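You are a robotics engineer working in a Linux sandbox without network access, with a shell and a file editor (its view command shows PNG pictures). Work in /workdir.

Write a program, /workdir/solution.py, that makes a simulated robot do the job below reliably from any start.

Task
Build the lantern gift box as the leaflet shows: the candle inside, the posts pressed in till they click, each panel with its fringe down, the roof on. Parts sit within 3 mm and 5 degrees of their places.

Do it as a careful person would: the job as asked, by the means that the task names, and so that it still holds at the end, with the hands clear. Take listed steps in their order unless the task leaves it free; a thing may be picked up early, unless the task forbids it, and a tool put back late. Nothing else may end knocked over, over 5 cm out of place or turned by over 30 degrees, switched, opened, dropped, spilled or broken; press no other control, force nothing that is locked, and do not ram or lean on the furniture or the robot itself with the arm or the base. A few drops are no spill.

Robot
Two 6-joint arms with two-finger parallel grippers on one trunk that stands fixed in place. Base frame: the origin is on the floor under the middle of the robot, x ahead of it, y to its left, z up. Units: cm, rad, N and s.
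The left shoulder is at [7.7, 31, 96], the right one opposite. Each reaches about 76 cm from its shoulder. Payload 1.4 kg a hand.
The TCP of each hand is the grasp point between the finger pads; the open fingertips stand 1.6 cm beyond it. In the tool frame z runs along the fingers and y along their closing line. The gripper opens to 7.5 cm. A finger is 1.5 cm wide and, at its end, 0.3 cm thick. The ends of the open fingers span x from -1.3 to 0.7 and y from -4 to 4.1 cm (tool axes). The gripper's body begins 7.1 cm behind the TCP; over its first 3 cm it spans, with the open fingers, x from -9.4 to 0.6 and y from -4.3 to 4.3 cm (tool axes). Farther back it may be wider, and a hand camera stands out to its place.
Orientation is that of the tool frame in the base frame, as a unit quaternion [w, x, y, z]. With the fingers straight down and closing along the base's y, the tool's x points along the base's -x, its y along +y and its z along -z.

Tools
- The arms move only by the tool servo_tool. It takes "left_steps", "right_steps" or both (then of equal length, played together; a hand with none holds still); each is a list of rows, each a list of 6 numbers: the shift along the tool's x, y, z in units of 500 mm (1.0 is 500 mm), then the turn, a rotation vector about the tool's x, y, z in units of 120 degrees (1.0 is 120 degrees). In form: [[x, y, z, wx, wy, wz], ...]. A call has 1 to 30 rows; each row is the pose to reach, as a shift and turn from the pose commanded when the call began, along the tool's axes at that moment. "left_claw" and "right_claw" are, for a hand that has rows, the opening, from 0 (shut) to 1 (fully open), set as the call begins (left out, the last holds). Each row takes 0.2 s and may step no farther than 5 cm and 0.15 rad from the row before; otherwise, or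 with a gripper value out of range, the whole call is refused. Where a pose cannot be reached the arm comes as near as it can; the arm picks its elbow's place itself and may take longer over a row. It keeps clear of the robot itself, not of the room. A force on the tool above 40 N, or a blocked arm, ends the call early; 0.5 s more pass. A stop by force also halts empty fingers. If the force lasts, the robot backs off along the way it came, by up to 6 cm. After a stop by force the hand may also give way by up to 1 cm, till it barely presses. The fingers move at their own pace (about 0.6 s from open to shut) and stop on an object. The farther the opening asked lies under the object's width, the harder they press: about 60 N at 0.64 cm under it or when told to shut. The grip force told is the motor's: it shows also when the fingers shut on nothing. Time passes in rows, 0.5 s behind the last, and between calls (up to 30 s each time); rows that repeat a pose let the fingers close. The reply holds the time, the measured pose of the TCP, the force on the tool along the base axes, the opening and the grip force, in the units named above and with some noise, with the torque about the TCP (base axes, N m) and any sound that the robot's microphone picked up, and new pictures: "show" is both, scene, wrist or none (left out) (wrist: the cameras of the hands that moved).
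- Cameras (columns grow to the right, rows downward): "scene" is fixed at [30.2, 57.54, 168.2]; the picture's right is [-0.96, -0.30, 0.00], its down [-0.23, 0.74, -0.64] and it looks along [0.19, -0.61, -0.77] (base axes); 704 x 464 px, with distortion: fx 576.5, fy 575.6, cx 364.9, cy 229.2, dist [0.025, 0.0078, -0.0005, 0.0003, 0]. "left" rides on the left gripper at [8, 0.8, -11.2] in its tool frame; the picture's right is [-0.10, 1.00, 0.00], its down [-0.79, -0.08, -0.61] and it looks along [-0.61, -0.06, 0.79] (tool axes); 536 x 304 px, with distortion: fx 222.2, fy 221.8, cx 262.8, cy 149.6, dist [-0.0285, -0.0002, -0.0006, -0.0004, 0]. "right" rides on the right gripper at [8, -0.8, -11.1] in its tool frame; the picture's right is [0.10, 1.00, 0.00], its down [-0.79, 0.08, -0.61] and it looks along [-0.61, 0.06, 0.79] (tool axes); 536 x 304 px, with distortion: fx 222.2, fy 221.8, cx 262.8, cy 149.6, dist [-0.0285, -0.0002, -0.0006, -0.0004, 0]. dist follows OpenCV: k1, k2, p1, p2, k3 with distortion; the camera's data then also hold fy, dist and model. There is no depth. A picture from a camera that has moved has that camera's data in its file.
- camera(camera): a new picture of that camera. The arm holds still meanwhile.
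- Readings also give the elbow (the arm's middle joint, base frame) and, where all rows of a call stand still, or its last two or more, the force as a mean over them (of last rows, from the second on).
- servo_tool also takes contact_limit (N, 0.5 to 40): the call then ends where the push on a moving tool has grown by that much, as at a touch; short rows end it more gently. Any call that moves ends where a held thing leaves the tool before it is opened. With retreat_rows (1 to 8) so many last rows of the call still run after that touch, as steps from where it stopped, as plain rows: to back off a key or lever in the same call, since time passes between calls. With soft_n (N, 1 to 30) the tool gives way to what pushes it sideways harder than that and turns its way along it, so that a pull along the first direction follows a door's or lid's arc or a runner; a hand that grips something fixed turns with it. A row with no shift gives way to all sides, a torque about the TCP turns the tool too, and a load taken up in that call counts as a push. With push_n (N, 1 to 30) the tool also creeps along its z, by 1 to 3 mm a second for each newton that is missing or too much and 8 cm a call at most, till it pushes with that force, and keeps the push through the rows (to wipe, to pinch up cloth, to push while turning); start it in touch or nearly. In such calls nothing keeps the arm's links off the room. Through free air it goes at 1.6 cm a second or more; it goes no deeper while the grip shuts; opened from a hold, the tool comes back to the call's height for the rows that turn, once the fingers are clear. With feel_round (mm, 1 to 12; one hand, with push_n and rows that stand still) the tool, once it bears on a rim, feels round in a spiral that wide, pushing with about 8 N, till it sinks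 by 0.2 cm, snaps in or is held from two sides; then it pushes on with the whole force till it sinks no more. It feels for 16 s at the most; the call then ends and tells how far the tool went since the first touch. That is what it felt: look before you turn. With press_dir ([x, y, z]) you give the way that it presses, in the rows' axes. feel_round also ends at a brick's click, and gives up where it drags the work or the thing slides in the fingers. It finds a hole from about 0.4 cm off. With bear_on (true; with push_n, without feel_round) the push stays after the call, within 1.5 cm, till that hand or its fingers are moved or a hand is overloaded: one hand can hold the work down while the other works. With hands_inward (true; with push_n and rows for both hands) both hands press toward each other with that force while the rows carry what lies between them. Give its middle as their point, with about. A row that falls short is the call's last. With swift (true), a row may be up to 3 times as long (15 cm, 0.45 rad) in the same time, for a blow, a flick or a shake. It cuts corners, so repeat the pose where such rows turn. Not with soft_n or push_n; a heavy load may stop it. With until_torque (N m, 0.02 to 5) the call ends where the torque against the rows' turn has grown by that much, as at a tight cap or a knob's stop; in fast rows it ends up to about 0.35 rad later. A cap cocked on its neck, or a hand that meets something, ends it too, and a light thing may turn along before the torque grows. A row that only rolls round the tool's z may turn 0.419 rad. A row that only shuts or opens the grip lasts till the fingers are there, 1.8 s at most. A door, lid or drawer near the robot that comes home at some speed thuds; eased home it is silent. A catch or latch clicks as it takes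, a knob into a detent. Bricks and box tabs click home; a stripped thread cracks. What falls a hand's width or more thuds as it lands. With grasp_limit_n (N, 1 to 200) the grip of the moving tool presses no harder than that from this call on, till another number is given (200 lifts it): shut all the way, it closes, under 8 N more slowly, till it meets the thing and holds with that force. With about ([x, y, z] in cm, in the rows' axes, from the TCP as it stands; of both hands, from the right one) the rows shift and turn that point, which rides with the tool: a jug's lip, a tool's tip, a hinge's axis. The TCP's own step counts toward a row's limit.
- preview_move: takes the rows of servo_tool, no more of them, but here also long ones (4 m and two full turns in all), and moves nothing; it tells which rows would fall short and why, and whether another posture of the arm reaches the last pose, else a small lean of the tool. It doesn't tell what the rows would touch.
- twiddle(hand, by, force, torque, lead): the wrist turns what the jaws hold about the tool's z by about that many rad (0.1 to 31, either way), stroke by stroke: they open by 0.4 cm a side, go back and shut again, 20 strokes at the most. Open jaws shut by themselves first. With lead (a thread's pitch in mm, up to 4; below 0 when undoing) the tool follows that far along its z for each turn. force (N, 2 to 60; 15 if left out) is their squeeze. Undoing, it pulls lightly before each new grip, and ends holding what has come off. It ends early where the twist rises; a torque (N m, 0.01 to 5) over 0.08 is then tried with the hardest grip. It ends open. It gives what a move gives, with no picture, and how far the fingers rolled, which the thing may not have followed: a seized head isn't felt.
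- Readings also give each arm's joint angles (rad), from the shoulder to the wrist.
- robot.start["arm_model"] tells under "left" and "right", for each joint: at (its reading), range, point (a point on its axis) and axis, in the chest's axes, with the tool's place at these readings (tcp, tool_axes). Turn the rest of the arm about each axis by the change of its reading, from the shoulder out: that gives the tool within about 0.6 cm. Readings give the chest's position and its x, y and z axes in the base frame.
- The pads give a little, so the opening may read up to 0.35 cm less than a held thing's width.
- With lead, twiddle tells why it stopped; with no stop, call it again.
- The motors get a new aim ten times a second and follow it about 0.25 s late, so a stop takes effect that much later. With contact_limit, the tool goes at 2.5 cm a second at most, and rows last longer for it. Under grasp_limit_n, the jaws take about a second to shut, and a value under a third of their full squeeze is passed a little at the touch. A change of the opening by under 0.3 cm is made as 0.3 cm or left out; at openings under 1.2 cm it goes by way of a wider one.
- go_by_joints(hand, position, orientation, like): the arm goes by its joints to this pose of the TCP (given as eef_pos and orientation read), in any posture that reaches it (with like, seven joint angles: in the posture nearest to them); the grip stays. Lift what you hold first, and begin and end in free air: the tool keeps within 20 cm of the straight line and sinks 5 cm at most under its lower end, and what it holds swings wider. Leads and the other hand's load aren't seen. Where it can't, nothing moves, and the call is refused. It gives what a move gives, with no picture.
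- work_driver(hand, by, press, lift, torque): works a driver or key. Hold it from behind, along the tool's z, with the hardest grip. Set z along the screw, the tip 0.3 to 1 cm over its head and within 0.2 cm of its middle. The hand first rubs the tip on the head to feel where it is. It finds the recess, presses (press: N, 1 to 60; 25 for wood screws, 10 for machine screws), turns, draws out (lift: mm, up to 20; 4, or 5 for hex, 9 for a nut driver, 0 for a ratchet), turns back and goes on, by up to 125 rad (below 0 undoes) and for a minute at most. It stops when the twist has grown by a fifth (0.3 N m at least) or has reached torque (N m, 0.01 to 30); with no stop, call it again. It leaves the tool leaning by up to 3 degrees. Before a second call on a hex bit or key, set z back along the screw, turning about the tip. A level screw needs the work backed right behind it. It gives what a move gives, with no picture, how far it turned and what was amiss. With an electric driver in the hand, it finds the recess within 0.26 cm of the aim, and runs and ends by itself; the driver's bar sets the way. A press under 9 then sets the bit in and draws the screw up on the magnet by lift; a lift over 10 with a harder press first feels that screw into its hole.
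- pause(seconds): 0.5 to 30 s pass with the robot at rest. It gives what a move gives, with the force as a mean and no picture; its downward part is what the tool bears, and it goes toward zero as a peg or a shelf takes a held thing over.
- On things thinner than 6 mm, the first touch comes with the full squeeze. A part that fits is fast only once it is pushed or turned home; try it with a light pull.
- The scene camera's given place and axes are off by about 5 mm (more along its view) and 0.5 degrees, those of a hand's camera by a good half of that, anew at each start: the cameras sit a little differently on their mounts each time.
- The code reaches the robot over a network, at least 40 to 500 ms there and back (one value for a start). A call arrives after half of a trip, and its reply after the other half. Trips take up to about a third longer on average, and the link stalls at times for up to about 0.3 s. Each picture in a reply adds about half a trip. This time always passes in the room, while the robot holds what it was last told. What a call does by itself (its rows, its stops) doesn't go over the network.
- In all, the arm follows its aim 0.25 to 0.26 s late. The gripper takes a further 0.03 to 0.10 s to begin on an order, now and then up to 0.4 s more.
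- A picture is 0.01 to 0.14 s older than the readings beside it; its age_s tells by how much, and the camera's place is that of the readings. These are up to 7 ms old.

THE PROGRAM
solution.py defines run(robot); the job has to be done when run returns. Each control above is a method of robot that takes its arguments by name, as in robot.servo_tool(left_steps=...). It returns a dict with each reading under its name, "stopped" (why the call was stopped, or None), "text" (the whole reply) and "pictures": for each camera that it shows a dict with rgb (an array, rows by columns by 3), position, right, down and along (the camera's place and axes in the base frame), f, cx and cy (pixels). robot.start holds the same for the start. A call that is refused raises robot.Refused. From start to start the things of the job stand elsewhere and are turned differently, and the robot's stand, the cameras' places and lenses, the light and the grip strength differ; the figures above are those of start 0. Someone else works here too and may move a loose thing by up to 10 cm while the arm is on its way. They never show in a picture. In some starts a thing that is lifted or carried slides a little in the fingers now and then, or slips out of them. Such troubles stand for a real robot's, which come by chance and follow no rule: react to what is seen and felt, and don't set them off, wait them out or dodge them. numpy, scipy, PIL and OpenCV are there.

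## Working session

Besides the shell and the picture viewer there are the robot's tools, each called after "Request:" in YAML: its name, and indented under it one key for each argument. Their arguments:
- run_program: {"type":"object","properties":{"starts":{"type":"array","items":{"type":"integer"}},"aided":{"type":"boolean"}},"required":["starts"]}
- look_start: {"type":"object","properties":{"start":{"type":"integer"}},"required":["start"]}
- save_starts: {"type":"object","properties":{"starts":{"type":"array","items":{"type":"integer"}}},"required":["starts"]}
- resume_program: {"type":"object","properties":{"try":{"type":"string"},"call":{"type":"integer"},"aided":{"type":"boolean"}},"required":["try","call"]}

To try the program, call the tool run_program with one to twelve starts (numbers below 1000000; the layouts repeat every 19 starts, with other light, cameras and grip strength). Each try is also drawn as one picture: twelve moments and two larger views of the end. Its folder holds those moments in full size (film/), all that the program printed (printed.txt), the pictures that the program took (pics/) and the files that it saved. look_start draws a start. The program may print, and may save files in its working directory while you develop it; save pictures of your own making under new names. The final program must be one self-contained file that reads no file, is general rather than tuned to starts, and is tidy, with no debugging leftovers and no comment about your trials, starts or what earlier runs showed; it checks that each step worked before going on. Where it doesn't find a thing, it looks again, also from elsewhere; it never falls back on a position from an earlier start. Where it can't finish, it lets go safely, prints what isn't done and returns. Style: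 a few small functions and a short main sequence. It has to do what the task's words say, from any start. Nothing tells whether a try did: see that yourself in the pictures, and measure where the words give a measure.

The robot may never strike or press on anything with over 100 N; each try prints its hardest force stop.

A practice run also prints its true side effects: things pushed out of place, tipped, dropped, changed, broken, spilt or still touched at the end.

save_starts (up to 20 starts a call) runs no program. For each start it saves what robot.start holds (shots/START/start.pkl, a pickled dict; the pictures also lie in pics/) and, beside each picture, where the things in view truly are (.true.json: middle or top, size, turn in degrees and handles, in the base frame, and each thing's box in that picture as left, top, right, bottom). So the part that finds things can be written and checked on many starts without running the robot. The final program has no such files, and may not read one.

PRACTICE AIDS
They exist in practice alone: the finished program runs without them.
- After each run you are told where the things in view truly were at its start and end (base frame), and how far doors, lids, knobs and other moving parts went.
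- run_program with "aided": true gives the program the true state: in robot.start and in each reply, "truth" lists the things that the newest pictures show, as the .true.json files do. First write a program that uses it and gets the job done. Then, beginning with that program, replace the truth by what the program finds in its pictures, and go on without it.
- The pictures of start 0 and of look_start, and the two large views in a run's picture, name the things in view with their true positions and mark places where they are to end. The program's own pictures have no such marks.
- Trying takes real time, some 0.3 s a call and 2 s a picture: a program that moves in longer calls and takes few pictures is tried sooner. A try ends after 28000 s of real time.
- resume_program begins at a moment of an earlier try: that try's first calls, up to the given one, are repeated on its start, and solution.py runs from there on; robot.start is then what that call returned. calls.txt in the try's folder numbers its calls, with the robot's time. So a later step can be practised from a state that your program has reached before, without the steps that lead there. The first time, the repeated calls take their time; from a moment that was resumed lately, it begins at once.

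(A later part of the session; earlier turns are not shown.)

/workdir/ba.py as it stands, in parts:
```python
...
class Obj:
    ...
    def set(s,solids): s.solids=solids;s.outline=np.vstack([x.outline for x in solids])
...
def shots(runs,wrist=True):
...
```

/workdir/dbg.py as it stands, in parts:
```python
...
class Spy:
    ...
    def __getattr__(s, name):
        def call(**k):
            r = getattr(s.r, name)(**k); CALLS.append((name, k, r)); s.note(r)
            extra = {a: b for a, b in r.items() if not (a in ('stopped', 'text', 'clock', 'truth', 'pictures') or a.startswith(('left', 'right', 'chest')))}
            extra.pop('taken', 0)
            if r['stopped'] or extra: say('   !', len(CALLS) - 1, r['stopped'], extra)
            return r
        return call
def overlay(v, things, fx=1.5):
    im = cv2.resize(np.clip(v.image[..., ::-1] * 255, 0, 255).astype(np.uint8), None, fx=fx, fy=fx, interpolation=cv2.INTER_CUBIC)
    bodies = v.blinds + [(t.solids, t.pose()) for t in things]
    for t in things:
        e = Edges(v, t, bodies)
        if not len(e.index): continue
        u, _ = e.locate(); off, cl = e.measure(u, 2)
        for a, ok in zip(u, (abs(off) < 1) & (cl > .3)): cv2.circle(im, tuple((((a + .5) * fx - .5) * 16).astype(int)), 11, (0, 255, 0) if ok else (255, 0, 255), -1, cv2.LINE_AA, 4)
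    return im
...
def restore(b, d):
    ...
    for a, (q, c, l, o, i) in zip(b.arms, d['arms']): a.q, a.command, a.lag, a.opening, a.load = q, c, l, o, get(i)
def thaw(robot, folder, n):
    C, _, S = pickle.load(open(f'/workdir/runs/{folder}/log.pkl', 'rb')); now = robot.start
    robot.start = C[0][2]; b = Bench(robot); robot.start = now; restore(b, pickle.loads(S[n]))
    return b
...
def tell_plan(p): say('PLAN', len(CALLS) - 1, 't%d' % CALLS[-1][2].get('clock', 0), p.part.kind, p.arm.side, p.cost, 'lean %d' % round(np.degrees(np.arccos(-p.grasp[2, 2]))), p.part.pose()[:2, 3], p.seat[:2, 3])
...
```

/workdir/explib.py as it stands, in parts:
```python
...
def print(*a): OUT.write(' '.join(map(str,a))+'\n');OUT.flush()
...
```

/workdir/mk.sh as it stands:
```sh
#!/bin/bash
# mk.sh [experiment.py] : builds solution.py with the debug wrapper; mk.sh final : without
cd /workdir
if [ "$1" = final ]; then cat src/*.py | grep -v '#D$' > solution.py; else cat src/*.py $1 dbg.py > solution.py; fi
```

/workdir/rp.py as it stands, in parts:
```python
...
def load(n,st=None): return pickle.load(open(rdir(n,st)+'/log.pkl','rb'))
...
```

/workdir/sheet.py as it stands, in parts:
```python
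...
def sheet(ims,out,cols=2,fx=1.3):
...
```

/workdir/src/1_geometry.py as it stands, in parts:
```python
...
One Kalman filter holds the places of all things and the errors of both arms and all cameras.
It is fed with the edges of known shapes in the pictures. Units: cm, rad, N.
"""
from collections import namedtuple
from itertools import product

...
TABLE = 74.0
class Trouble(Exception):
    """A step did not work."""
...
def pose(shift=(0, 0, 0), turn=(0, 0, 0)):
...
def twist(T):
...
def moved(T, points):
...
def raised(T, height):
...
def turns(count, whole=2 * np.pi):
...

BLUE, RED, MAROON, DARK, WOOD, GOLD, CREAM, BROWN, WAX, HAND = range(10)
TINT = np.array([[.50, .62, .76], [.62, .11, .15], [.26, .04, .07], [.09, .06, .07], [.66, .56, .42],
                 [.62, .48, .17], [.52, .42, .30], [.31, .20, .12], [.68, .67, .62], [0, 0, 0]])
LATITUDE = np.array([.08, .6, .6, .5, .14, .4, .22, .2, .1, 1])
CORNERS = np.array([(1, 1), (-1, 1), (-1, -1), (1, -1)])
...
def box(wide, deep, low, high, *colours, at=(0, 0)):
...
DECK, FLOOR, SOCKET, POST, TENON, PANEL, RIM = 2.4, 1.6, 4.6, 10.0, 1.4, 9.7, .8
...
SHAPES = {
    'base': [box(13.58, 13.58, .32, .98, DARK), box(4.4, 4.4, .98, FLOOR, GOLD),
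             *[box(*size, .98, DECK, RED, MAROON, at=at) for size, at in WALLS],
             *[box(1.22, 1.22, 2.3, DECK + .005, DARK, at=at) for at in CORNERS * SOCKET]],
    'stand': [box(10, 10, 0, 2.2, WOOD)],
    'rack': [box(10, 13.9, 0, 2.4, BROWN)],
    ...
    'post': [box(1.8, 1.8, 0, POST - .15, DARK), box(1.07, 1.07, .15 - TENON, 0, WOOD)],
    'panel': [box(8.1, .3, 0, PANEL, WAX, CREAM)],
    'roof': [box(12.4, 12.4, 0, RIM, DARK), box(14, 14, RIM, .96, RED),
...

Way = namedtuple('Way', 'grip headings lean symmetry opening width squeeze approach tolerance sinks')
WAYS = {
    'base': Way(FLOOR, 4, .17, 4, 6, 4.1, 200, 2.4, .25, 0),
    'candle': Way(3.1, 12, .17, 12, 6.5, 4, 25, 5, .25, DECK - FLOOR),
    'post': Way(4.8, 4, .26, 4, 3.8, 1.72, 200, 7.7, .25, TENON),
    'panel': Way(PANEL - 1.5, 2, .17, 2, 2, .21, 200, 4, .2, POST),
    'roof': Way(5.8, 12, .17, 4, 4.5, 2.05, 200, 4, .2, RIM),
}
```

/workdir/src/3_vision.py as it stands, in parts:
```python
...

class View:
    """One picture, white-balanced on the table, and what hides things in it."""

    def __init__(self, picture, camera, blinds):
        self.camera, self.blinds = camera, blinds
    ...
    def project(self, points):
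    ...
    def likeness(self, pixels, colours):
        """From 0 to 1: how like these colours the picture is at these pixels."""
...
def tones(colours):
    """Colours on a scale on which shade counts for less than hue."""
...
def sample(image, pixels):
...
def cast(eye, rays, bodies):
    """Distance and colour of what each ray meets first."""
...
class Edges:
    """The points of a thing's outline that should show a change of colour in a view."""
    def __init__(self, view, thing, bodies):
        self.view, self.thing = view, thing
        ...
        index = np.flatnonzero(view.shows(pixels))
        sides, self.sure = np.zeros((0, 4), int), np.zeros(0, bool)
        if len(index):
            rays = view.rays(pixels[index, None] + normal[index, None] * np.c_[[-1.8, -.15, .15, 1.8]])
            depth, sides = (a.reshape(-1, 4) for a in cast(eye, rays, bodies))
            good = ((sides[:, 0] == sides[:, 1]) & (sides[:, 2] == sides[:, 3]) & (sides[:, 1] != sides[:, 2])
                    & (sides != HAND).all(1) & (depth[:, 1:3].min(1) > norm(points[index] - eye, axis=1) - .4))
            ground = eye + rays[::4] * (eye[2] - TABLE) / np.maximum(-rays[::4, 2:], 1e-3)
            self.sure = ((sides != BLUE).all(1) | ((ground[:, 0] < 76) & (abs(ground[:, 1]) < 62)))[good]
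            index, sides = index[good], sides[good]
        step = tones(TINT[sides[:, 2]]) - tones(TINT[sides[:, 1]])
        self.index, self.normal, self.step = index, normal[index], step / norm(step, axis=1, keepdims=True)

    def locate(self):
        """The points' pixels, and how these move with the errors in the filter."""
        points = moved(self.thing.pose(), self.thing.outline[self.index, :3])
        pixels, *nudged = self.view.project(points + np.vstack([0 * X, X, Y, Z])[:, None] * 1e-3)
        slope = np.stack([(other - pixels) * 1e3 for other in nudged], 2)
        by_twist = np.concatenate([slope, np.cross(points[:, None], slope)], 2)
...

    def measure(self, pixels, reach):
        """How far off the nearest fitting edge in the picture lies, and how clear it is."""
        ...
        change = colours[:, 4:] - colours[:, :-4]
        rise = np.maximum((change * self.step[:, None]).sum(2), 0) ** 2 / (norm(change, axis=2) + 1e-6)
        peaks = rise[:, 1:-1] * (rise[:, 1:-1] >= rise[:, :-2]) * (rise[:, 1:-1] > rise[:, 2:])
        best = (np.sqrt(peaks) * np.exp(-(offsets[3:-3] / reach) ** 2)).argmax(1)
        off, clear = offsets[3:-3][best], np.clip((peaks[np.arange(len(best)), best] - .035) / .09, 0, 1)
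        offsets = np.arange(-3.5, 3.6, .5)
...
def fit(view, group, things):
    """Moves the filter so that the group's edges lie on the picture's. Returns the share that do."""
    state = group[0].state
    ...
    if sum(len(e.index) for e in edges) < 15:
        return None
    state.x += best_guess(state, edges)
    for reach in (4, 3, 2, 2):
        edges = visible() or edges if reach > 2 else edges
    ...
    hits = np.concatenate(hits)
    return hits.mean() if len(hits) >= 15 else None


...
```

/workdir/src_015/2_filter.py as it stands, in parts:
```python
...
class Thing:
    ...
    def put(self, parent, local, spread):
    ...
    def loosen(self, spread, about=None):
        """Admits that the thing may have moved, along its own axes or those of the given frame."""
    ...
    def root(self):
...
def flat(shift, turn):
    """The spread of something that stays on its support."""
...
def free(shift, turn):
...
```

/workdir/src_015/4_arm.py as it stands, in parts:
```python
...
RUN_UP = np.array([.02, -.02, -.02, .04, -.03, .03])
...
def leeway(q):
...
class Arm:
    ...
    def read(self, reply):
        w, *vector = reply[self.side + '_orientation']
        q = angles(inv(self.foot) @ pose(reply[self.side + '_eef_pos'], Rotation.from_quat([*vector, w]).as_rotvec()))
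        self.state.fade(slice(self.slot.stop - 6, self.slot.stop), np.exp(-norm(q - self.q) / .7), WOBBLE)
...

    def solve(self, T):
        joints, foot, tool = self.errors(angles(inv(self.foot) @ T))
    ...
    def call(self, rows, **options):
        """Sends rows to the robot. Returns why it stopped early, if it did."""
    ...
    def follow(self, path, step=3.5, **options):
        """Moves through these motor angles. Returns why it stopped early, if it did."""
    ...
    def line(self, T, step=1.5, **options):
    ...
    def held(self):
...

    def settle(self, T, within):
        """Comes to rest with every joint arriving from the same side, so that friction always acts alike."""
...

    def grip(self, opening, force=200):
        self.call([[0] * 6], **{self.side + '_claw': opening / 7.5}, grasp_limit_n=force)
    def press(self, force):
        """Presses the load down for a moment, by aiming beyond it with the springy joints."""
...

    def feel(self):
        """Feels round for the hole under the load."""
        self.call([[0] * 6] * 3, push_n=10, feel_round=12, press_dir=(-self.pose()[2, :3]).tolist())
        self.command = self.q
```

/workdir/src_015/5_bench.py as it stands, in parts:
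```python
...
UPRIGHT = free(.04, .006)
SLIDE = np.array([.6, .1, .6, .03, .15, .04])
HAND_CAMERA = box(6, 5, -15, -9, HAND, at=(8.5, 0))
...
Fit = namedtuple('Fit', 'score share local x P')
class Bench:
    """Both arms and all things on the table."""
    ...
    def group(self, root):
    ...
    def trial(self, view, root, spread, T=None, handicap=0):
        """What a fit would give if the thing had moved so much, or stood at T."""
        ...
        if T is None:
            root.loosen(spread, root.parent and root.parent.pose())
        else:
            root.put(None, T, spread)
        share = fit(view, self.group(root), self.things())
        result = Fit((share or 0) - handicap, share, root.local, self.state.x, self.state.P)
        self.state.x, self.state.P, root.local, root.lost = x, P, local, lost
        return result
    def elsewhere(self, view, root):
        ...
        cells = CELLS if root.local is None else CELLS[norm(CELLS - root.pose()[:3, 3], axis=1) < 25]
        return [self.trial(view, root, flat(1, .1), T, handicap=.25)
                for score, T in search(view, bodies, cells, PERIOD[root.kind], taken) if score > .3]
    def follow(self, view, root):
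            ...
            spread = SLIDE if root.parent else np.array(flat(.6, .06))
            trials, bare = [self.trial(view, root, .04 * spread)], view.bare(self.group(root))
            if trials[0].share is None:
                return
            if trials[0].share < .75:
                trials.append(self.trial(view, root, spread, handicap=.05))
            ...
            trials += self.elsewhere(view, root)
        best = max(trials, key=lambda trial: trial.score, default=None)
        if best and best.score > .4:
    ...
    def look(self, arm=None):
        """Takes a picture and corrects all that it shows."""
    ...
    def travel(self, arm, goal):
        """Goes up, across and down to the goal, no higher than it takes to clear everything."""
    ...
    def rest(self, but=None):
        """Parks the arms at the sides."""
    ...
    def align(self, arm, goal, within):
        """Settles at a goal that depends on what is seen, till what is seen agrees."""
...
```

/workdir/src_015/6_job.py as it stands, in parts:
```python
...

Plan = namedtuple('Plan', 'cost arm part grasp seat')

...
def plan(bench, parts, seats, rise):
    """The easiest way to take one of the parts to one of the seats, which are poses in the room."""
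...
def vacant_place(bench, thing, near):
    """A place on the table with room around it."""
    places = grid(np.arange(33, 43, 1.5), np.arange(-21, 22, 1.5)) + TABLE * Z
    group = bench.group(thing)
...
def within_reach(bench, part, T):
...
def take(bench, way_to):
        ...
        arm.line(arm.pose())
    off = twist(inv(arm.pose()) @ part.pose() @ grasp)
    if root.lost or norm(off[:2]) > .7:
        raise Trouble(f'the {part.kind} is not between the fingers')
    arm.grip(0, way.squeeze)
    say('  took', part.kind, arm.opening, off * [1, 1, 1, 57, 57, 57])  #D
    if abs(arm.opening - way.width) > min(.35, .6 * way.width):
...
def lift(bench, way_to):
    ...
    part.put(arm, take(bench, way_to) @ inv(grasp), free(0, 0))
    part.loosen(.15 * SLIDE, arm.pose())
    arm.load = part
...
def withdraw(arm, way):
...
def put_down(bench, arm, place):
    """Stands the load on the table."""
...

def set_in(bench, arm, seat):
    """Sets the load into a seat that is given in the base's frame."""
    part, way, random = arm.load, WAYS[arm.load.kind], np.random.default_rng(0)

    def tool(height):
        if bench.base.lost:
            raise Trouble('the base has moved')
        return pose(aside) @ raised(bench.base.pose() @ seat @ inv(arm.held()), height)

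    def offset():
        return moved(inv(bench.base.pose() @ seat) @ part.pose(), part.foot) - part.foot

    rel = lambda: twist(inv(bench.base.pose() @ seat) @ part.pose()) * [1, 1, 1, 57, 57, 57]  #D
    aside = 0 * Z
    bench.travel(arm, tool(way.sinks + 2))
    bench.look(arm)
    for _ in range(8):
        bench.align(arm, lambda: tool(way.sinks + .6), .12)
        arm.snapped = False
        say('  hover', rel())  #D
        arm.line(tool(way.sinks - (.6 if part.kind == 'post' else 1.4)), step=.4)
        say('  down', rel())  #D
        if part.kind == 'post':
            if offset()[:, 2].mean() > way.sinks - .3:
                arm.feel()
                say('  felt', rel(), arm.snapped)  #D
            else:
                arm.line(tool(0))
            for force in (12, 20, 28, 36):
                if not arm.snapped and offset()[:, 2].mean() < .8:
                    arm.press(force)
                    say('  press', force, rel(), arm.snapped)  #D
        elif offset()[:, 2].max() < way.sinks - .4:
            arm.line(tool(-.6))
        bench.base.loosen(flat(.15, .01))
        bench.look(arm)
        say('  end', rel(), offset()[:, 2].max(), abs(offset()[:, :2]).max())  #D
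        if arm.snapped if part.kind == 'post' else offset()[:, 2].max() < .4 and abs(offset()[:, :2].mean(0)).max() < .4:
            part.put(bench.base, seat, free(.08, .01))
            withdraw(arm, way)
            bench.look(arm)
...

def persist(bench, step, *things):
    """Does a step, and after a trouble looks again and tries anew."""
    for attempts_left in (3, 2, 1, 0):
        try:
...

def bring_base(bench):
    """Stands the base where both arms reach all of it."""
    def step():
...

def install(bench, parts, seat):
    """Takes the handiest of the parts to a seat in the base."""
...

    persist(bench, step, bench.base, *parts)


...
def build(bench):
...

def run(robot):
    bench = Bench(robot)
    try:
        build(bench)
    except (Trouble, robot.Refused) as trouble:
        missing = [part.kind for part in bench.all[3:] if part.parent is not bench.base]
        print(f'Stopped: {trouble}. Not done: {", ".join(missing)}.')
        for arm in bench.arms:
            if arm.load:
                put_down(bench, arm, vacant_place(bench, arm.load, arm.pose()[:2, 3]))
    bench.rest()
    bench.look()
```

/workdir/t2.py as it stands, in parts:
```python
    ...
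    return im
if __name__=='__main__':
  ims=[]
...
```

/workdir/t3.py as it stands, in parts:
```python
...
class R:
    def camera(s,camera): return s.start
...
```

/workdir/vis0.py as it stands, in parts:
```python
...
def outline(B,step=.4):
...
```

```bash
cd /workdir && python3 - <<'E'
p='src/3_vision.py';s=open(p).read()
a=s.index("        sides, self.sure = np.zeros");b=s.index("    def locate(self)")
s=s[:a]+'''        sides, self.sure = np.zeros((0, 4), int), np.zeros(0, bool)
        if len(index):
            rays = view.rays(pixels[index, None] + normal[index, None] * np.c_[[-1.8, -.15, .15, 1.8]])
            depth, sides = (a.reshape(-1, 4) for a in cast(eye, rays, bodies))
            flip = depth[:, 2] < depth[:, 1]
            sides[flip], normal[index[flip]] = sides[flip, ::-1], -normal[index[flip]]
            inner, front, behind, outer = sides.T
            good = ((inner == front) & (behind == outer) & (front != behind) & (front != HAND)
                    & ((behind != HAND) | (front == CREAM)) & (depth[:, 1:3].min(1) > norm(points[index] - eye, axis=1) - .4))
            ground = eye + rays[::4] * (eye[2] - TABLE) / np.maximum(-rays[::4, 2:], 1e-3)
            self.sure = ((behind != BLUE) | ((ground[:, 0] < 76) & (abs(ground[:, 1]) < 62)))[good]
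            index, sides = index[good], sides[good]
        step = tones(TINT[sides[:, 2]]) - tones(TINT[sides[:, 1]])
        self.index, self.normal, self.colour = index, normal[index], sides[:, 1]
        self.step = step / norm(step, axis=1, keepdims=True)

'''+s[b:]
s=s.replace('''        rise = np.maximum((change * self.step[:, None]).sum(2), 0) ** 2 / (norm(change, axis=2) + 1e-6)
''','''        rise = np.maximum((change * self.step[:, None]).sum(2), 0) ** 2 / (norm(change, axis=2) + 1e-6)
        like = self.view.likeness(pixels[:, None] + self.normal[:, None] * offsets[:, None], self.colour[:, None])
        rise = np.maximum(rise, GAIN * (like[:, :-4] - like[:, 4:]))
''')
s=s.replace("class View:","GAIN = .25\nclass View:")
open(p,'w').write(s)
p='src/1_geometry.py';s=open(p).read()
s=s.replace("box(8.1, .3, 0, PANEL, WAX, CREAM)","box(8.1, .3, 0, PANEL, CREAM)")
open(p,'w').write(s)
E
cat > t5.py <<'E'
exec(open('ba.py').read())
import collections
runs=sorted(glob.glob('runs/015*')+glob.glob('runs/014*'))
res=collections.defaultdict(list);rng=np.random.default_rng(0);col=collections.defaultdict(list)
for i,(d,n,v,things) in enumerate(shots(runs)):
    if n>311 or (d[-2:]=='32' and n>250) or (d[-2:]=='19' and n>60): continue
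    bodies=v.blinds+[(SHAPES[t[0]],t[1]) for t in things]
    for t in things:
        if i%4 and not t[3]: continue
        ob=Obj(SHAPES[t[0]],t[1]);e=Edges(v,ob,bodies)
        if e.sure.sum()<15 or norm(t[1][:3,3]-v.camera.T[:3,3])>35: continue
        u=v.project(moved(ob.T,ob.outline[e.index,:3]));row=[]
        sh=rng.choice([-1,1],len(u))[:,None]*e.normal*rng.uniform(2.5,6,(len(u),1))
        h=lambda r:((abs(r[0])<1)&(r[1]>.3))[e.sure].mean()
        for GAIN in(0,.2,.3,.45): row+=[h(e.measure(u,2)),h(e.measure(u+sh,2))]
        res[t[0]+('H' if t[3] else '')].append(row)
        c=sample(v.soft,u-2*e.normal)
        for k in set(e.colour): col[t[0]+('H' if t[3] else ''),k].append(np.median(c[e.colour==k],0))
for k,r in sorted(res.items()):
    r=np.array(r);print(f'{k:8s}{len(r):4d}',' | '.join(f'{r[:,j].mean():.2f} {np.percentile(r[:,j],10):.2f} f{r[:,j+1].mean():.2f}' for j in range(0,r.shape[1],2)))
for k,c in sorted(col.items()):
    if k[0][:3] in('pan','can') and len(c)>5: print(k,len(c),np.median(c,0),TINT[k[1]],np.std(np.diff(np.log(np.array(c)+.06)),0))
E
time python3 t5.py
```

```text
base      57 0.93 0.85 f0.02 | 0.94 0.85 f0.03 | 0.93 0.86 f0.03 | 0.93 0.86 f0.03
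baseH      4 0.90 0.83 f0.02 | 0.90 0.83 f0.03 | 0.90 0.83 f0.03 | 0.90 0.83 f0.04
candle    42 0.83 0.61 f0.04 | 0.86 0.70 f0.04 | 0.85 0.70 f0.04 | 0.85 0.70 f0.05
candleH   24 0.73 0.50 f0.04 | 0.74 0.58 f0.05 | 0.73 0.59 f0.05 | 0.73 0.59 f0.05
panel     62 0.76 0.53 f0.08 | 0.78 0.55 f0.10 | 0.79 0.55 f0.11 | 0.80 0.53 f0.11
panelH    15 0.92 0.86 f0.03 | 0.92 0.87 f0.04 | 0.94 0.93 f0.06 | 0.95 0.94 f0.07
post      94 0.94 0.85 f0.07 | 0.94 0.85 f0.07 | 0.94 0.85 f0.07 | 0.94 0.87 f0.07
postH    163 0.89 0.83 f0.01 | 0.90 0.83 f0.02 | 0.90 0.84 f0.02 | 0.90 0.84 f0.02
rack      28 0.97 0.95 f0.02 | 0.97 0.95 f0.03 | 0.97 0.96 f0.03 | 0.97 0.96 f0.04
roof       7 0.93 0.85 f0.03 | 0.93 0.85 f0.03 | 0.93 0.86 f0.04 | 0.94 0.86 f0.04
stand     32 0.93 0.86 f0.01 | 0.94 0.90 f0.02 | 0.93 0.86 f0.03 | 0.89 0.78 f0.03
('candle', np.int64(5)) 41 [0.61 0.48 0.23] [0.62 0.48 0.17] [0.03 0.14]
('candle', np.int64(8)) 42 [0.65 0.63 0.61] [0.68 0.67 0.62] [0.05 0.04]
('candleH', np.int64(5)) 24 [0.19 0.15 0.04] [0.62 0.48 0.17] [0.04 0.27]
('candleH', np.int64(8)) 24 [0.3  0.24 0.21] [0.68 0.67 0.62] [0.13 0.1 ]
('panel', np.int64(6)) 62 [0.56 0.52 0.43] [0.52 0.42 0.3 ] [0.05 0.05]
('panelH', np.int64(6)) 15 [0.54 0.47 0.38] [0.52 0.42 0.3 ] [0.04 0.02]
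real	0m22.869s
user	0m22.604s
sys	0m0.404s
```

```bash
cd /workdir && python3 - <<'E'
p='src/1_geometry.py';s=open(p).read()
s=s.replace("box(8.1, .3, 0, PANEL, CREAM)","box(8.1, .3, 0, PANEL, IVORY, CREAM)")
s=s.replace("BLUE, RED, MAROON, DARK, WOOD, GOLD, CREAM, BROWN, WAX, HAND = range(10)","BLUE, RED, MAROON, DARK, WOOD, GOLD, CREAM, BROWN, WAX, IVORY, HAND = range(11)")
s=s.replace("[.62, .48, .17], [.52, .42, .30], [.31, .20, .12], [.68, .67, .62], [0, 0, 0]])","[.62, .48, .17], [.53, .45, .33], [.31, .20, .12], [.68, .67, .62], [.72, .66, .53], [0, 0, 0]])")
s=s.replace(".22, .2, .1, 1])",".2, .2, .1, .2, 1])")
open(p,'w').write(s)
p='src/3_vision.py';s=open(p).read()
s=s.replace("(front == CREAM))","(front == IVORY))")
s=s.replace("    return hits.mean() if len(hits) >= 15 else None\n","    return hits\n")
s=s.replace("""< 15:
        return None
""","""< 15:
        return []
""")
s=s.replace("Returns the share that do.","Returns which of their points do.")
open(p,'w').write(s)
p='src/5_bench.py';s=open(p).read()
s=s.replace("SLIDE = np.array([.6, .1, .6, .03, .15, .04])","SLIDE = np.array([.2, .04, .8, .01, .08, .02])")
s=s.replace("root.loosen(spread, root.parent and root.parent.pose())","root.loosen(spread, root.parent and root.parent.plumb())")
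s=s.replace('''        share = fit(view, self.group(root), self.things())
        result = Fit((share or 0) - handicap, share, root.local, self.state.x, self.state.P)
''','''        hits = fit(view, self.group(root), self.things())
        share = np.mean(hits) if len(hits) >= 15 else None
        result = Fit(share - handicap * (1 + 80 / len(hits)) if share else 0, share, root.local, self.state.x, self.state.P)
''')
s=s.replace("handicap=.25)","handicap=.16)")
s=s.replace("if trials[0].share < .75:","if trials[0].share < (.88 if root.parent else .75):")
s=s.replace("        best = max(trials, key","        if root.parent: say('    trials', [(round(t.score, 2), t.share and round(t.share, 2)) for t in trials])  #D\n        best = max(trials, key")
open(p,'w').write(s)
p='src/4_arm.py';s=open(p).read()
s=s.replace('''    def solve(self, T):''','''    def plumb(self):
        """The tool's frame, turned about the fingers' closing line till it stands upright."""
        T = self.pose()
        return T @ pose(turn=np.arctan(T[2, 0] / T[2, 2]) * Y)

    def solve(self, T):''')
open(p,'w').write(s)
E
cat > t8.py <<'E'
# t8.py run start n0 n1 : restores the state after look n0 and repeats the filter on the later looks
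exec(open('ba.py').read())
d=open('dbg.py').read();exec(d[d.index('def overlay'):d.index('def thaw')])
say=print
class R:
    def __init__(s,C): s.start=C[0][2]
def redo(run,st,n0,n1,ims=None):
    C,S,N=load(run,st);b=Bench(R(C));restore(b,pickle.loads(N[n0]));arm=[a for a in b.arms if a.load][0];P0=arm.load.pose();H0=inv(arm.plumb())@P0
    for i in range(n0+1,n1+1):
        r=C[i][2]
        if arm.side+'_eef_pos' in r: arm.read(r)
        if i in N and arm.side in r['pictures']:
            arm.call=lambda *a,**k:None;arm.reply=r;v=b.look(arm);H=inv(arm.plumb())@arm.load.pose()
            print(st,i,arm.load.kind,'foot',H[:3,3]-H0[:3,3],'turn',twist(H@inv(H0))[3:]*57,arm.load.seen)
            if ims is not None: ims.append(np.ascontiguousarray(overlay(v,b.things(),3)[::-1,::-1][330:880,680:960]))
if __name__=='__main__':
    ims=[]
    for a in ((15,28,309,319),(15,32,249,263),(15,32,227,233),(15,19,49,54)): redo(*a,ims)
    sheet(ims[:8],'v/a.png',8,.65)
E
python3 t8.py; python3 t5.py | head -11
```

```text
    trials [(np.float64(0.58), np.float64(0.58)), (np.float64(0.68), np.float64(0.82))]
28 311 panel foot [-0.3   0.01  0.78] turn [ 0.05 -2.62 -0.11] 0.825
    trials [(np.float64(0.83), np.float64(0.83)), (np.float64(0.75), np.float64(0.89))]
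28 315 panel foot [-0.33  0.02  0.76] turn [ 0.04 -2.92 -0.19] 0.8297872340425532
    trials [(np.float64(0.87), np.float64(0.87)), (np.float64(0.74), np.float64(0.88))]
28 319 panel foot [-0.88  0.02  0.69] turn [ 0.05 -6.47 -0.19] 0.8653846153846154
    trials [(np.float64(0.83), np.float64(0.83)), (np.float64(0.68), np.float64(0.79))]
32 252 panel foot [ 0.11  0.01 -0.01] turn [-0.04  0.85 -0.03] 0.8307692307692308
    trials [(np.float64(0.89), np.float64(0.89))]
32 255 panel foot [-0.67  0.01 -0.06] turn [-0.06 -4.54 -0.05] 0.8939393939393939
    trials [(np.float64(0.78), np.float64(0.78)), (np.float64(0.68), np.float64(0.79))]
32 257 panel foot [ 0.62  0.01 -0.05] turn [-0.08  4.53 -0.07] 0.78125
    trials [(np.float64(0.81), np.float64(0.81)), (np.float64(0.68), np.float64(0.79))]
32 259 panel foot [ 0.62  0.01 -0.06] turn [-0.08  4.52 -0.08] 0.8095238095238095
    trials [(np.float64(0.84), np.float64(0.84)), (np.float64(0.71), np.float64(0.82))]
32 263 panel foot [ 0.28  0.01 -0.05] turn [-0.08  2.17 -0.1 ] 0.8405797101449275
    trials [(np.float64(1.0), np.float64(1.0))]
32 229 panel foot [-0.13 -0.   -0.02] turn [ 0.   -0.9  -0.04] 1.0
    trials [(np.float64(1.0), np.float64(1.0))]
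32 233 panel foot [-0.06 -0.   -0.02] turn [-0.01 -0.44 -0.03] 1.0
    trials [(np.float64(0.59), np.float64(0.59)), (np.float64(0.57), np.float64(0.73))]
19 51 candle foot [ 0.03 -0.   -0.04] turn [ 0.   -0.19 -0.  ] 0.5897435897435898
    trials [(np.float64(0.59), np.float64(0.59)), (np.float64(0.53), np.float64(0.69))]
19 54 candle foot [ 0.05  0.   -0.07] turn [-0.04 -0.25  0.01] 0.5945945945945946
base      57 0.93 0.85 f0.02 | 0.94 0.85 f0.03 | 0.93 0.86 f0.03 | 0.93 0.86 f0.03
baseH      4 0.90 0.83 f0.03 | 0.90 0.83 f0.04 | 0.90 0.83 f0.04 | 0.90 0.83 f0.04
candle    42 0.83 0.61 f0.04 | 0.86 0.70 f0.04 | 0.85 0.70 f0.04 | 0.85 0.70 f0.05
candleH   24 0.73 0.50 f0.04 | 0.74 0.58 f0.05 | 0.73 0.59 f0.05 | 0.73 0.59 f0.05
panel     59 0.91 0.86 f0.08 | 0.93 0.86 f0.09 | 0.93 0.85 f0.11 | 0.92 0.82 f0.11
panelH    15 0.90 0.86 f0.04 | 0.91 0.89 f0.05 | 0.92 0.90 f0.06 | 0.93 0.90 f0.06
post      94 0.94 0.85 f0.07 | 0.94 0.85 f0.07 | 0.94 0.85 f0.07 | 0.94 0.87 f0.07
postH    163 0.89 0.83 f0.02 | 0.90 0.83 f0.02 | 0.90 0.84 f0.02 | 0.90 0.84 f0.02
rack      28 0.97 0.95 f0.02 | 0.97 0.95 f0.02 | 0.97 0.96 f0.03 | 0.97 0.96 f0.03
roof       7 0.93 0.85 f0.03 | 0.93 0.85 f0.03 | 0.93 0.86 f0.03 | 0.94 0.86 f0.03
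stand     32 0.93 0.86 f0.01 | 0.94 0.90 f0.02 | 0.93 0.86 f0.02 | 0.89 0.78 f0.03
```

View /workdir/v/a.png

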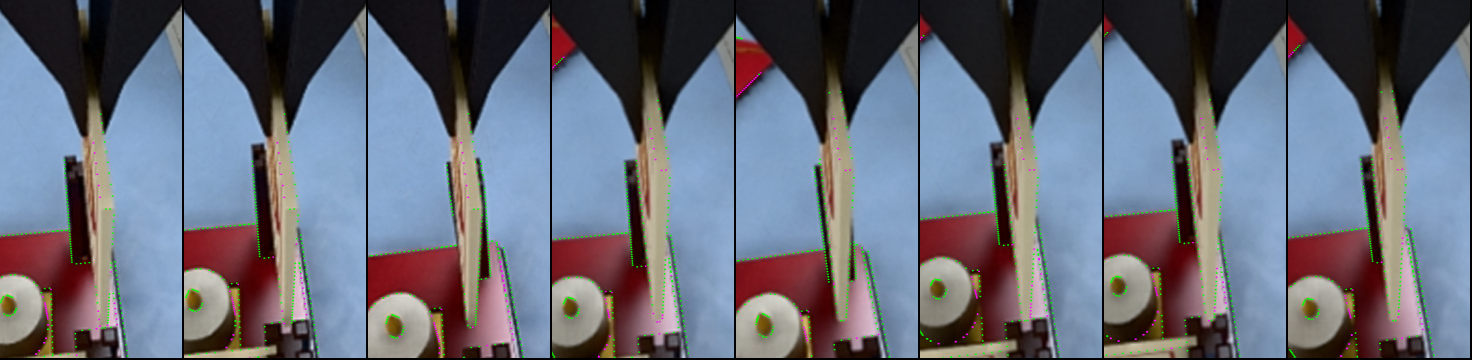

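```bash
cd /workdir && sed -i 's/H0=inv(arm.plumb())@P0/K=inv(arm.plumb())@arm.pose();H0=K@arm.held()/; s/H=inv(arm.plumb())@arm.load.pose()/H=K@arm.held()/; s/^say=print/say=lambda *a:print(*a,end=" ")/' t8.py && sed -i "s/\[(round(t.score, 2), t.share and round(t.share, 2)) for t in trials\]/np.array([t.share for t in trials])/" src/5_bench.py && python3 t8.py
```

```text
    trials [0.58 0.82] 28 311 panel foot [-0.36  0.01  0.78] turn [ 0.05 -3.01 -0.11] 0.825
    trials [0.83 0.89] 28 315 panel foot [-0.36  0.02  0.76] turn [ 0.04 -3.06 -0.19] 0.8297872340425532
    trials [0.87 0.88] 28 319 panel foot [-0.37  0.02  0.73] turn [ 0.05 -3.22 -0.19] 0.8653846153846154
    trials [0.83 0.79] 32 252 panel foot [-0.01  0.01 -0.01] turn [-0.04  0.05 -0.03] 0.8307692307692308
    trials [0.89] 32 255 panel foot [-0.05  0.01 -0.03] turn [-0.06 -0.2  -0.05] 0.8939393939393939
    trials [0.78 0.79] 32 257 panel foot [-0.06  0.01 -0.04] turn [-0.08 -0.19 -0.07] 0.78125
    trials [0.81 0.79] 32 259 panel foot [-0.05  0.01 -0.04] turn [-0.08 -0.15 -0.09] 0.8095238095238095
    trials [0.84 0.82] 32 263 panel foot [-0.05  0.01 -0.05] turn [-0.08 -0.13 -0.1 ] 0.8405797101449275
    trials [1.] 32 229 panel foot [-0.06 -0.   -0.01] turn [ 0.   -0.4  -0.04] 1.0
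    trials [1.] 32 233 panel foot [-0.06 -0.   -0.02] turn [-0.01 -0.4  -0.03] 1.0
    trials [0.59 0.73] 19 51 candle foot [ 0.04 -0.   -0.04] turn [ 0.    0.03 -0.  ] 0.5897435897435898
    trials [0.59 0.69] 19 54 candle foot [ 0.04  0.   -0.07] turn [-0.04 -0.31  0.01] 0.5945945945945946
```

```bash
cd /workdir && python3 - <<'E'
p='src/3_vision.py';s=open(p).read()
s=s.replace("GAIN = .25\n","").replace("GAIN * (like",".25 * (like")
open(p,'w').write(s)

p='src/1_geometry.py';s=open(p).read()
s=s.replace("approach tolerance sinks')","approach tolerance sinks entered')")
s=s.replace("2.4, .25, 0)","2.4, .25, 0, 0)").replace("DECK - FLOOR)","DECK - FLOOR, .3)").replace(".25, TENON)",".25, TENON, .3)").replace(".2, POST)",".2, POST, .8)").replace(".2, RIM)",".2, RIM, .3)")
open(p,'w').write(s)

p='src/4_arm.py';s=open(p).read()
a=s.index("    def settle(self");b=s.index("    def grip(self")
s=s[:a]+'''    def arrive(self, q):
        """Comes to rest with every joint arriving from the same side, so that friction always acts alike."""
        stopped = 'out of reach' if leeway(q) < 0 else self.follow([q + RUN_UP * share for share in (1, 1, .6, .3, .1, 0, 0)])
        if stopped:
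            raise Trouble(stopped)

    def settle(self, T, within):
        q = self.solve(T)
        for gain in (1, .7, .5):
            self.arrive(q)
            self.lag = np.clip(self.lag + gain * np.clip(q - self.q, -.02, .02), -.06, .06)
            if self.miss(T) < within:
                break

'''+s[b:]
a=s.index("    def feel(self")
s=s[:a]+'''    def feel(self):
        """Feels round for the hole under the load. Failing that, it lifts off and learns anew where it aims."""
        if not self.call([[0] * 6] * 3, push_n=10, feel_round=12, press_dir=(-self.pose()[2, :3]).tolist()):
            self.command = self.q + self.lag
            self.line(raised(self.pose(), 4))
            self.arrive(self.command - self.lag)
            self.command = self.q + self.lag
'''
open(p,'w').write(s)

p='src/5_bench.py';s=open(p).read()
s=s.replace("self.trial(view, root, .04 * spread)","self.trial(view, root, .03 * spread)")
open(p,'w').write(s)

p='src/6_job.py';s=open(p).read()
s=s.replace("np.arange(-21, 22, 1.5))","np.arange(-39, 40, 1.5))")
s=s.replace('''    off = twist(inv(arm.pose()) @ part.pose() @ grasp)
    if root.lost or norm(off[:2]) > .7:
        raise Trouble(f'the {part.kind} is not between the fingers')
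    arm.grip(0, way.squeeze)
''','''    if root.lost or norm((inv(arm.pose()) @ part.pose() @ grasp)[:2, 3]) > .7:
        raise Trouble(f'the {part.kind} is not between the fingers')
    arm.grip(0, way.squeeze)
    off = twist(inv(arm.pose()) @ part.pose() @ grasp)
''')
s=s.replace("part.loosen(.15 * SLIDE, arm.pose())","part.loosen(GRIPPED, arm.plumb())")
s=s.replace("Plan = namedtuple(","GRIPPED = (.07, .015, .07, .004, .015, .01)\nAIMS = [0 * X] + [.075 * k ** .5 * pose(turn=2.4 * k * Z)[:3, 0] for k in range(9)]\nPlan = namedtuple(")
a=s.index("def set_in(");b=s.index("def persist(")
s=s[:a]+'''def set_in(bench, arm, seat):
    """Sets the load into a seat that is given in the base's frame. Each miss corrects the next aim."""
    part, way, start = arm.load, WAYS[arm.load.kind], bench.base.pose()

    def tool(height):
        if bench.base.lost or norm((bench.base.pose() - start)[:3, 3]) > 2.5:
            raise Trouble('the base has moved')
        return bench.base.pose() @ seat @ pose(aim - drift + height * Z) @ inv(arm.held())

    def offset():
        return (moved(inv(bench.base.pose() @ seat) @ part.pose(), part.foot) - part.foot).mean(0)

    def entered():
        return offset()[2] < way.sinks - way.entered

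    rel = lambda: twist(inv(bench.base.pose() @ seat) @ part.pose()) * [1, 1, 1, 57, 57, 57]  #D
    aim = drift = 0 * Z
    bench.travel(arm, tool(way.sinks + 2.5))
    bench.look(arm)
    for aim in AIMS:
        bench.align(arm, lambda: tool(way.sinks + .6), .12)
        arm.snapped = False
        say('  hover', rel(), 'aim', aim[:2], 'drift', drift[:2])  #D
        arm.line(tool(way.sinks - 2 * way.entered), step=.4)
        say('  down', rel())  #D
        miss = (offset() - aim).clip(-.25, .25) * (1, 1, 0)
        if part.kind == 'post' and not entered() and abs(miss).max() < .25:
            arm.feel()
            say('  felt', rel(), arm.snapped)  #D
        elif entered():
            arm.line(tool(0 if part.kind == 'post' else -.6), contact_limit=10)
        for force in (12, 20, 28, 36) if part.kind == 'post' else ():
            if entered() and not arm.snapped:
                arm.press(force)
                say('  press', force, rel(), arm.snapped)  #D
        bench.base.loosen(flat(.15, .01))
        part.loosen(GRIPPED, arm.plumb())
        bench.look(arm)
        say('  end', rel())  #D
        if arm.snapped if part.kind == 'post' else abs(offset()).max() < .45:
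            part.put(bench.base, seat, free(.08, .01))
            withdraw(arm, way)
            bench.look(arm)
            say('  left at', bench.state.x[part.slot] * [1, 1, 1, 57, 57, 57], part.match)  #D
            return
        arm.line(raised(arm.pose(), max(0, way.sinks + 1.2 - offset()[2])))
        drift = drift + .6 * miss
    raise Trouble(f'the {part.kind} does not go in')


'''+s[b:]
s=s.replace("for attempts_left in (3, 2, 1, 0):","for attempts_left in (2, 1, 0):")
a=s.index("def bring_base(");b=s.index("def install(")
s=s[:a]+'''def bring(bench, thing, near):
    """Stands a thing at a free place within easy reach."""
    def step():
        place = vacant_place(bench, thing, near)
        if not thing.parent:
            way_to = plan(bench, [thing], [place @ turn for turn in turns(WAYS[thing.kind].symmetry)], 2.5)
            tell_plan(way_to)  #D
            places.append(way_to.seat)
            lift(bench, way_to)
        put_down(bench, thing.parent, places[-1])

    places = []
    persist(bench, step, thing)


'''+s[b:]
s=s.replace('''    persist(bench, step, bench.base, *parts)
''','''    first = parts[0]
    if not first.parent and not within_reach(bench, first, first.pose()):
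        bring(bench, first, (36, 24 * np.sign(first.pose()[1, 3])))
    persist(bench, step, bench.base, *parts)
''')
s=s.replace("    bring_base(bench)\n","    bring(bench, bench.base, (34, 2))\n")
a=s.index("def run(")
s=s[:a]+'''def run(robot):
    bench = Bench(robot)
    try:
        build(bench)
    except (Trouble, robot.Refused) as trouble:
        missing = [part.kind for part in bench.all[3:] if part.parent is not bench.base]
        print(f'Stopped: {trouble}. Not done: {", ".join(missing)}.')
    for arm in bench.arms:
        with suppress(Trouble, robot.Refused):
            if arm.load:
                put_down(bench, arm, vacant_place(bench, arm.load, arm.pose()[:2, 3]))
    with suppress(Trouble, robot.Refused):
        bench.rest()
    bench.look()  #D
'''
open(p,'w').write(s)
p='src/1_geometry.py';s=open(p).read()
s=s.replace("from itertools","from contextlib import suppress\nfrom itertools")
open(p,'w').write(s)
p='dbg.py';s=open(p).read()
s=s.replace("extra.pop('taken', 0)","extra.pop('taken', 0); extra.pop('stops so far', 0)")
open(p,'w').write(s)
E
sed -i 's/    # a\b//' t3.py; time python3 t3.py 2>&1 | tail -22
```

```text
 0 | ba 0.96  1.0  -1| st 0.98  1.0  -1| ra 0.93  0.9  -1| ro 0.98  1.4   0| ca 0.90  1.1   0 2.8s
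 1 | ba 0.89  0.6  -0| st 0.99  0.8  -0| ra 0.95  0.5  -1| ro 0.97  0.7   0| ca 0.79  0.7   0 3.1s
 2 | ba 1.00  0.7  -1| st 0.99  0.9  -1| ra 0.90  0.5  -0| ro 0.88  1.0  -0| ca 0.91  0.5   0 2.8s
 3 | ba 0.99  1.7  -0| st 0.95  1.7  -0| ra 0.90  1.6   1| ro 0.96  1.8   0| ca 0.99  1.6   0 3.1s
 4 | ba 0.89  0.7  -1| st 0.99  0.6  -1| ra 0.90  0.5   0| ro 0.91  0.6  -1| ca 0.93  0.6   0 3.1s
 5 | ba 0.99  1.0   0| st 0.97  0.8   0| ra 0.96  0.8   0| ro 0.95  1.1  -0| ca 0.84  0.8   0 3.1s
 6 | ba 1.00  0.8   0| st 0.99  0.6  -0| ra 0.98  0.8   0|                 |                  2.9s
 7 | ba 0.88  0.3  -0| st 1.00  0.4  -0| ra 0.92  0.3   0|                 | ca 0.92  0.4   0 2.9s
 8 | ba 0.92  1.4  -0| st 0.96  1.6   0|                 | ro 0.96  1.6   0| ca 0.97  1.2   0 2.7s
 9 | ba 0.82  1.1  -1| st 0.85  1.1  -1| ra 0.92  1.4  -0|                 | ca 0.89  1.2   0 2.7s
10 | ba 0.91  1.2  -0| st 0.96  1.2  -1| ra 0.96  1.1  -0| ro 0.90  1.4  -0| ca 0.94  1.0   0 3.2s
11 | ba 1.00  0.7   0| st 0.94  0.7   1| ra 0.98  0.7  -0| ro 0.92  0.8   0| ca 0.87  0.7   0 3.3s
12 | ba 0.98  1.0  -0| st 0.93  0.8  -0|                 | ro 0.89  0.8   0| ca 0.83  1.0   0 2.8s
13 |                 | st 0.97  0.4   0| ra 0.83  0.6  -0|                 | ca 0.91  0.5   0 2.8s
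14 | ba 0.98  1.3  -0| st 0.98  1.3  -0| ra 0.95  1.3  -0| ro 0.93  1.2   0|                  3.3s
15 | ba 0.94  1.1   0| st 0.98  1.1  -0| ra 0.95  1.0   0| ro 0.94  1.0  -0| ca 0.98  0.9   0 3.4s
16 | ba 0.93  0.7   0| st 0.98  0.7   0| ra 0.96  0.7  -0| ro 0.99  0.7   1|                  2.9s
17 | ba 0.91  1.6   0| st 0.98  1.7  -0| ra 0.80  1.6  -0|                 |                  3.2s
18 | ba 0.99  0.8  -0| st 1.00  0.9  -1| ra 0.75  0.8  -1| ro 0.95  0.8  -1| ca 0.84  0.8   0 3.3s
real	0m57.649s
user	1m21.021s
sys	0m0.680s
```

```bash
cd /workdir && ./mk.sh && python3 replay.py 015_start28 2>&1 | tail -3; tail -5 /tmp/rp/out.txt
```

```text
diverged/ended at 47 servo_tool ['right_steps']
  settle 35 x3 0.40
  look 39 l ba0.97 st0.99 ro0.61 ca0.72
PLAN 39 t97 candle right 0.33 lean 20 [52.34 -3.8 ] [34.82  0.62]
  look 45 r ba0.50 st0.65 ra0.96 ca0.92
calls 47 clock 122.80 cpu 16.11
```

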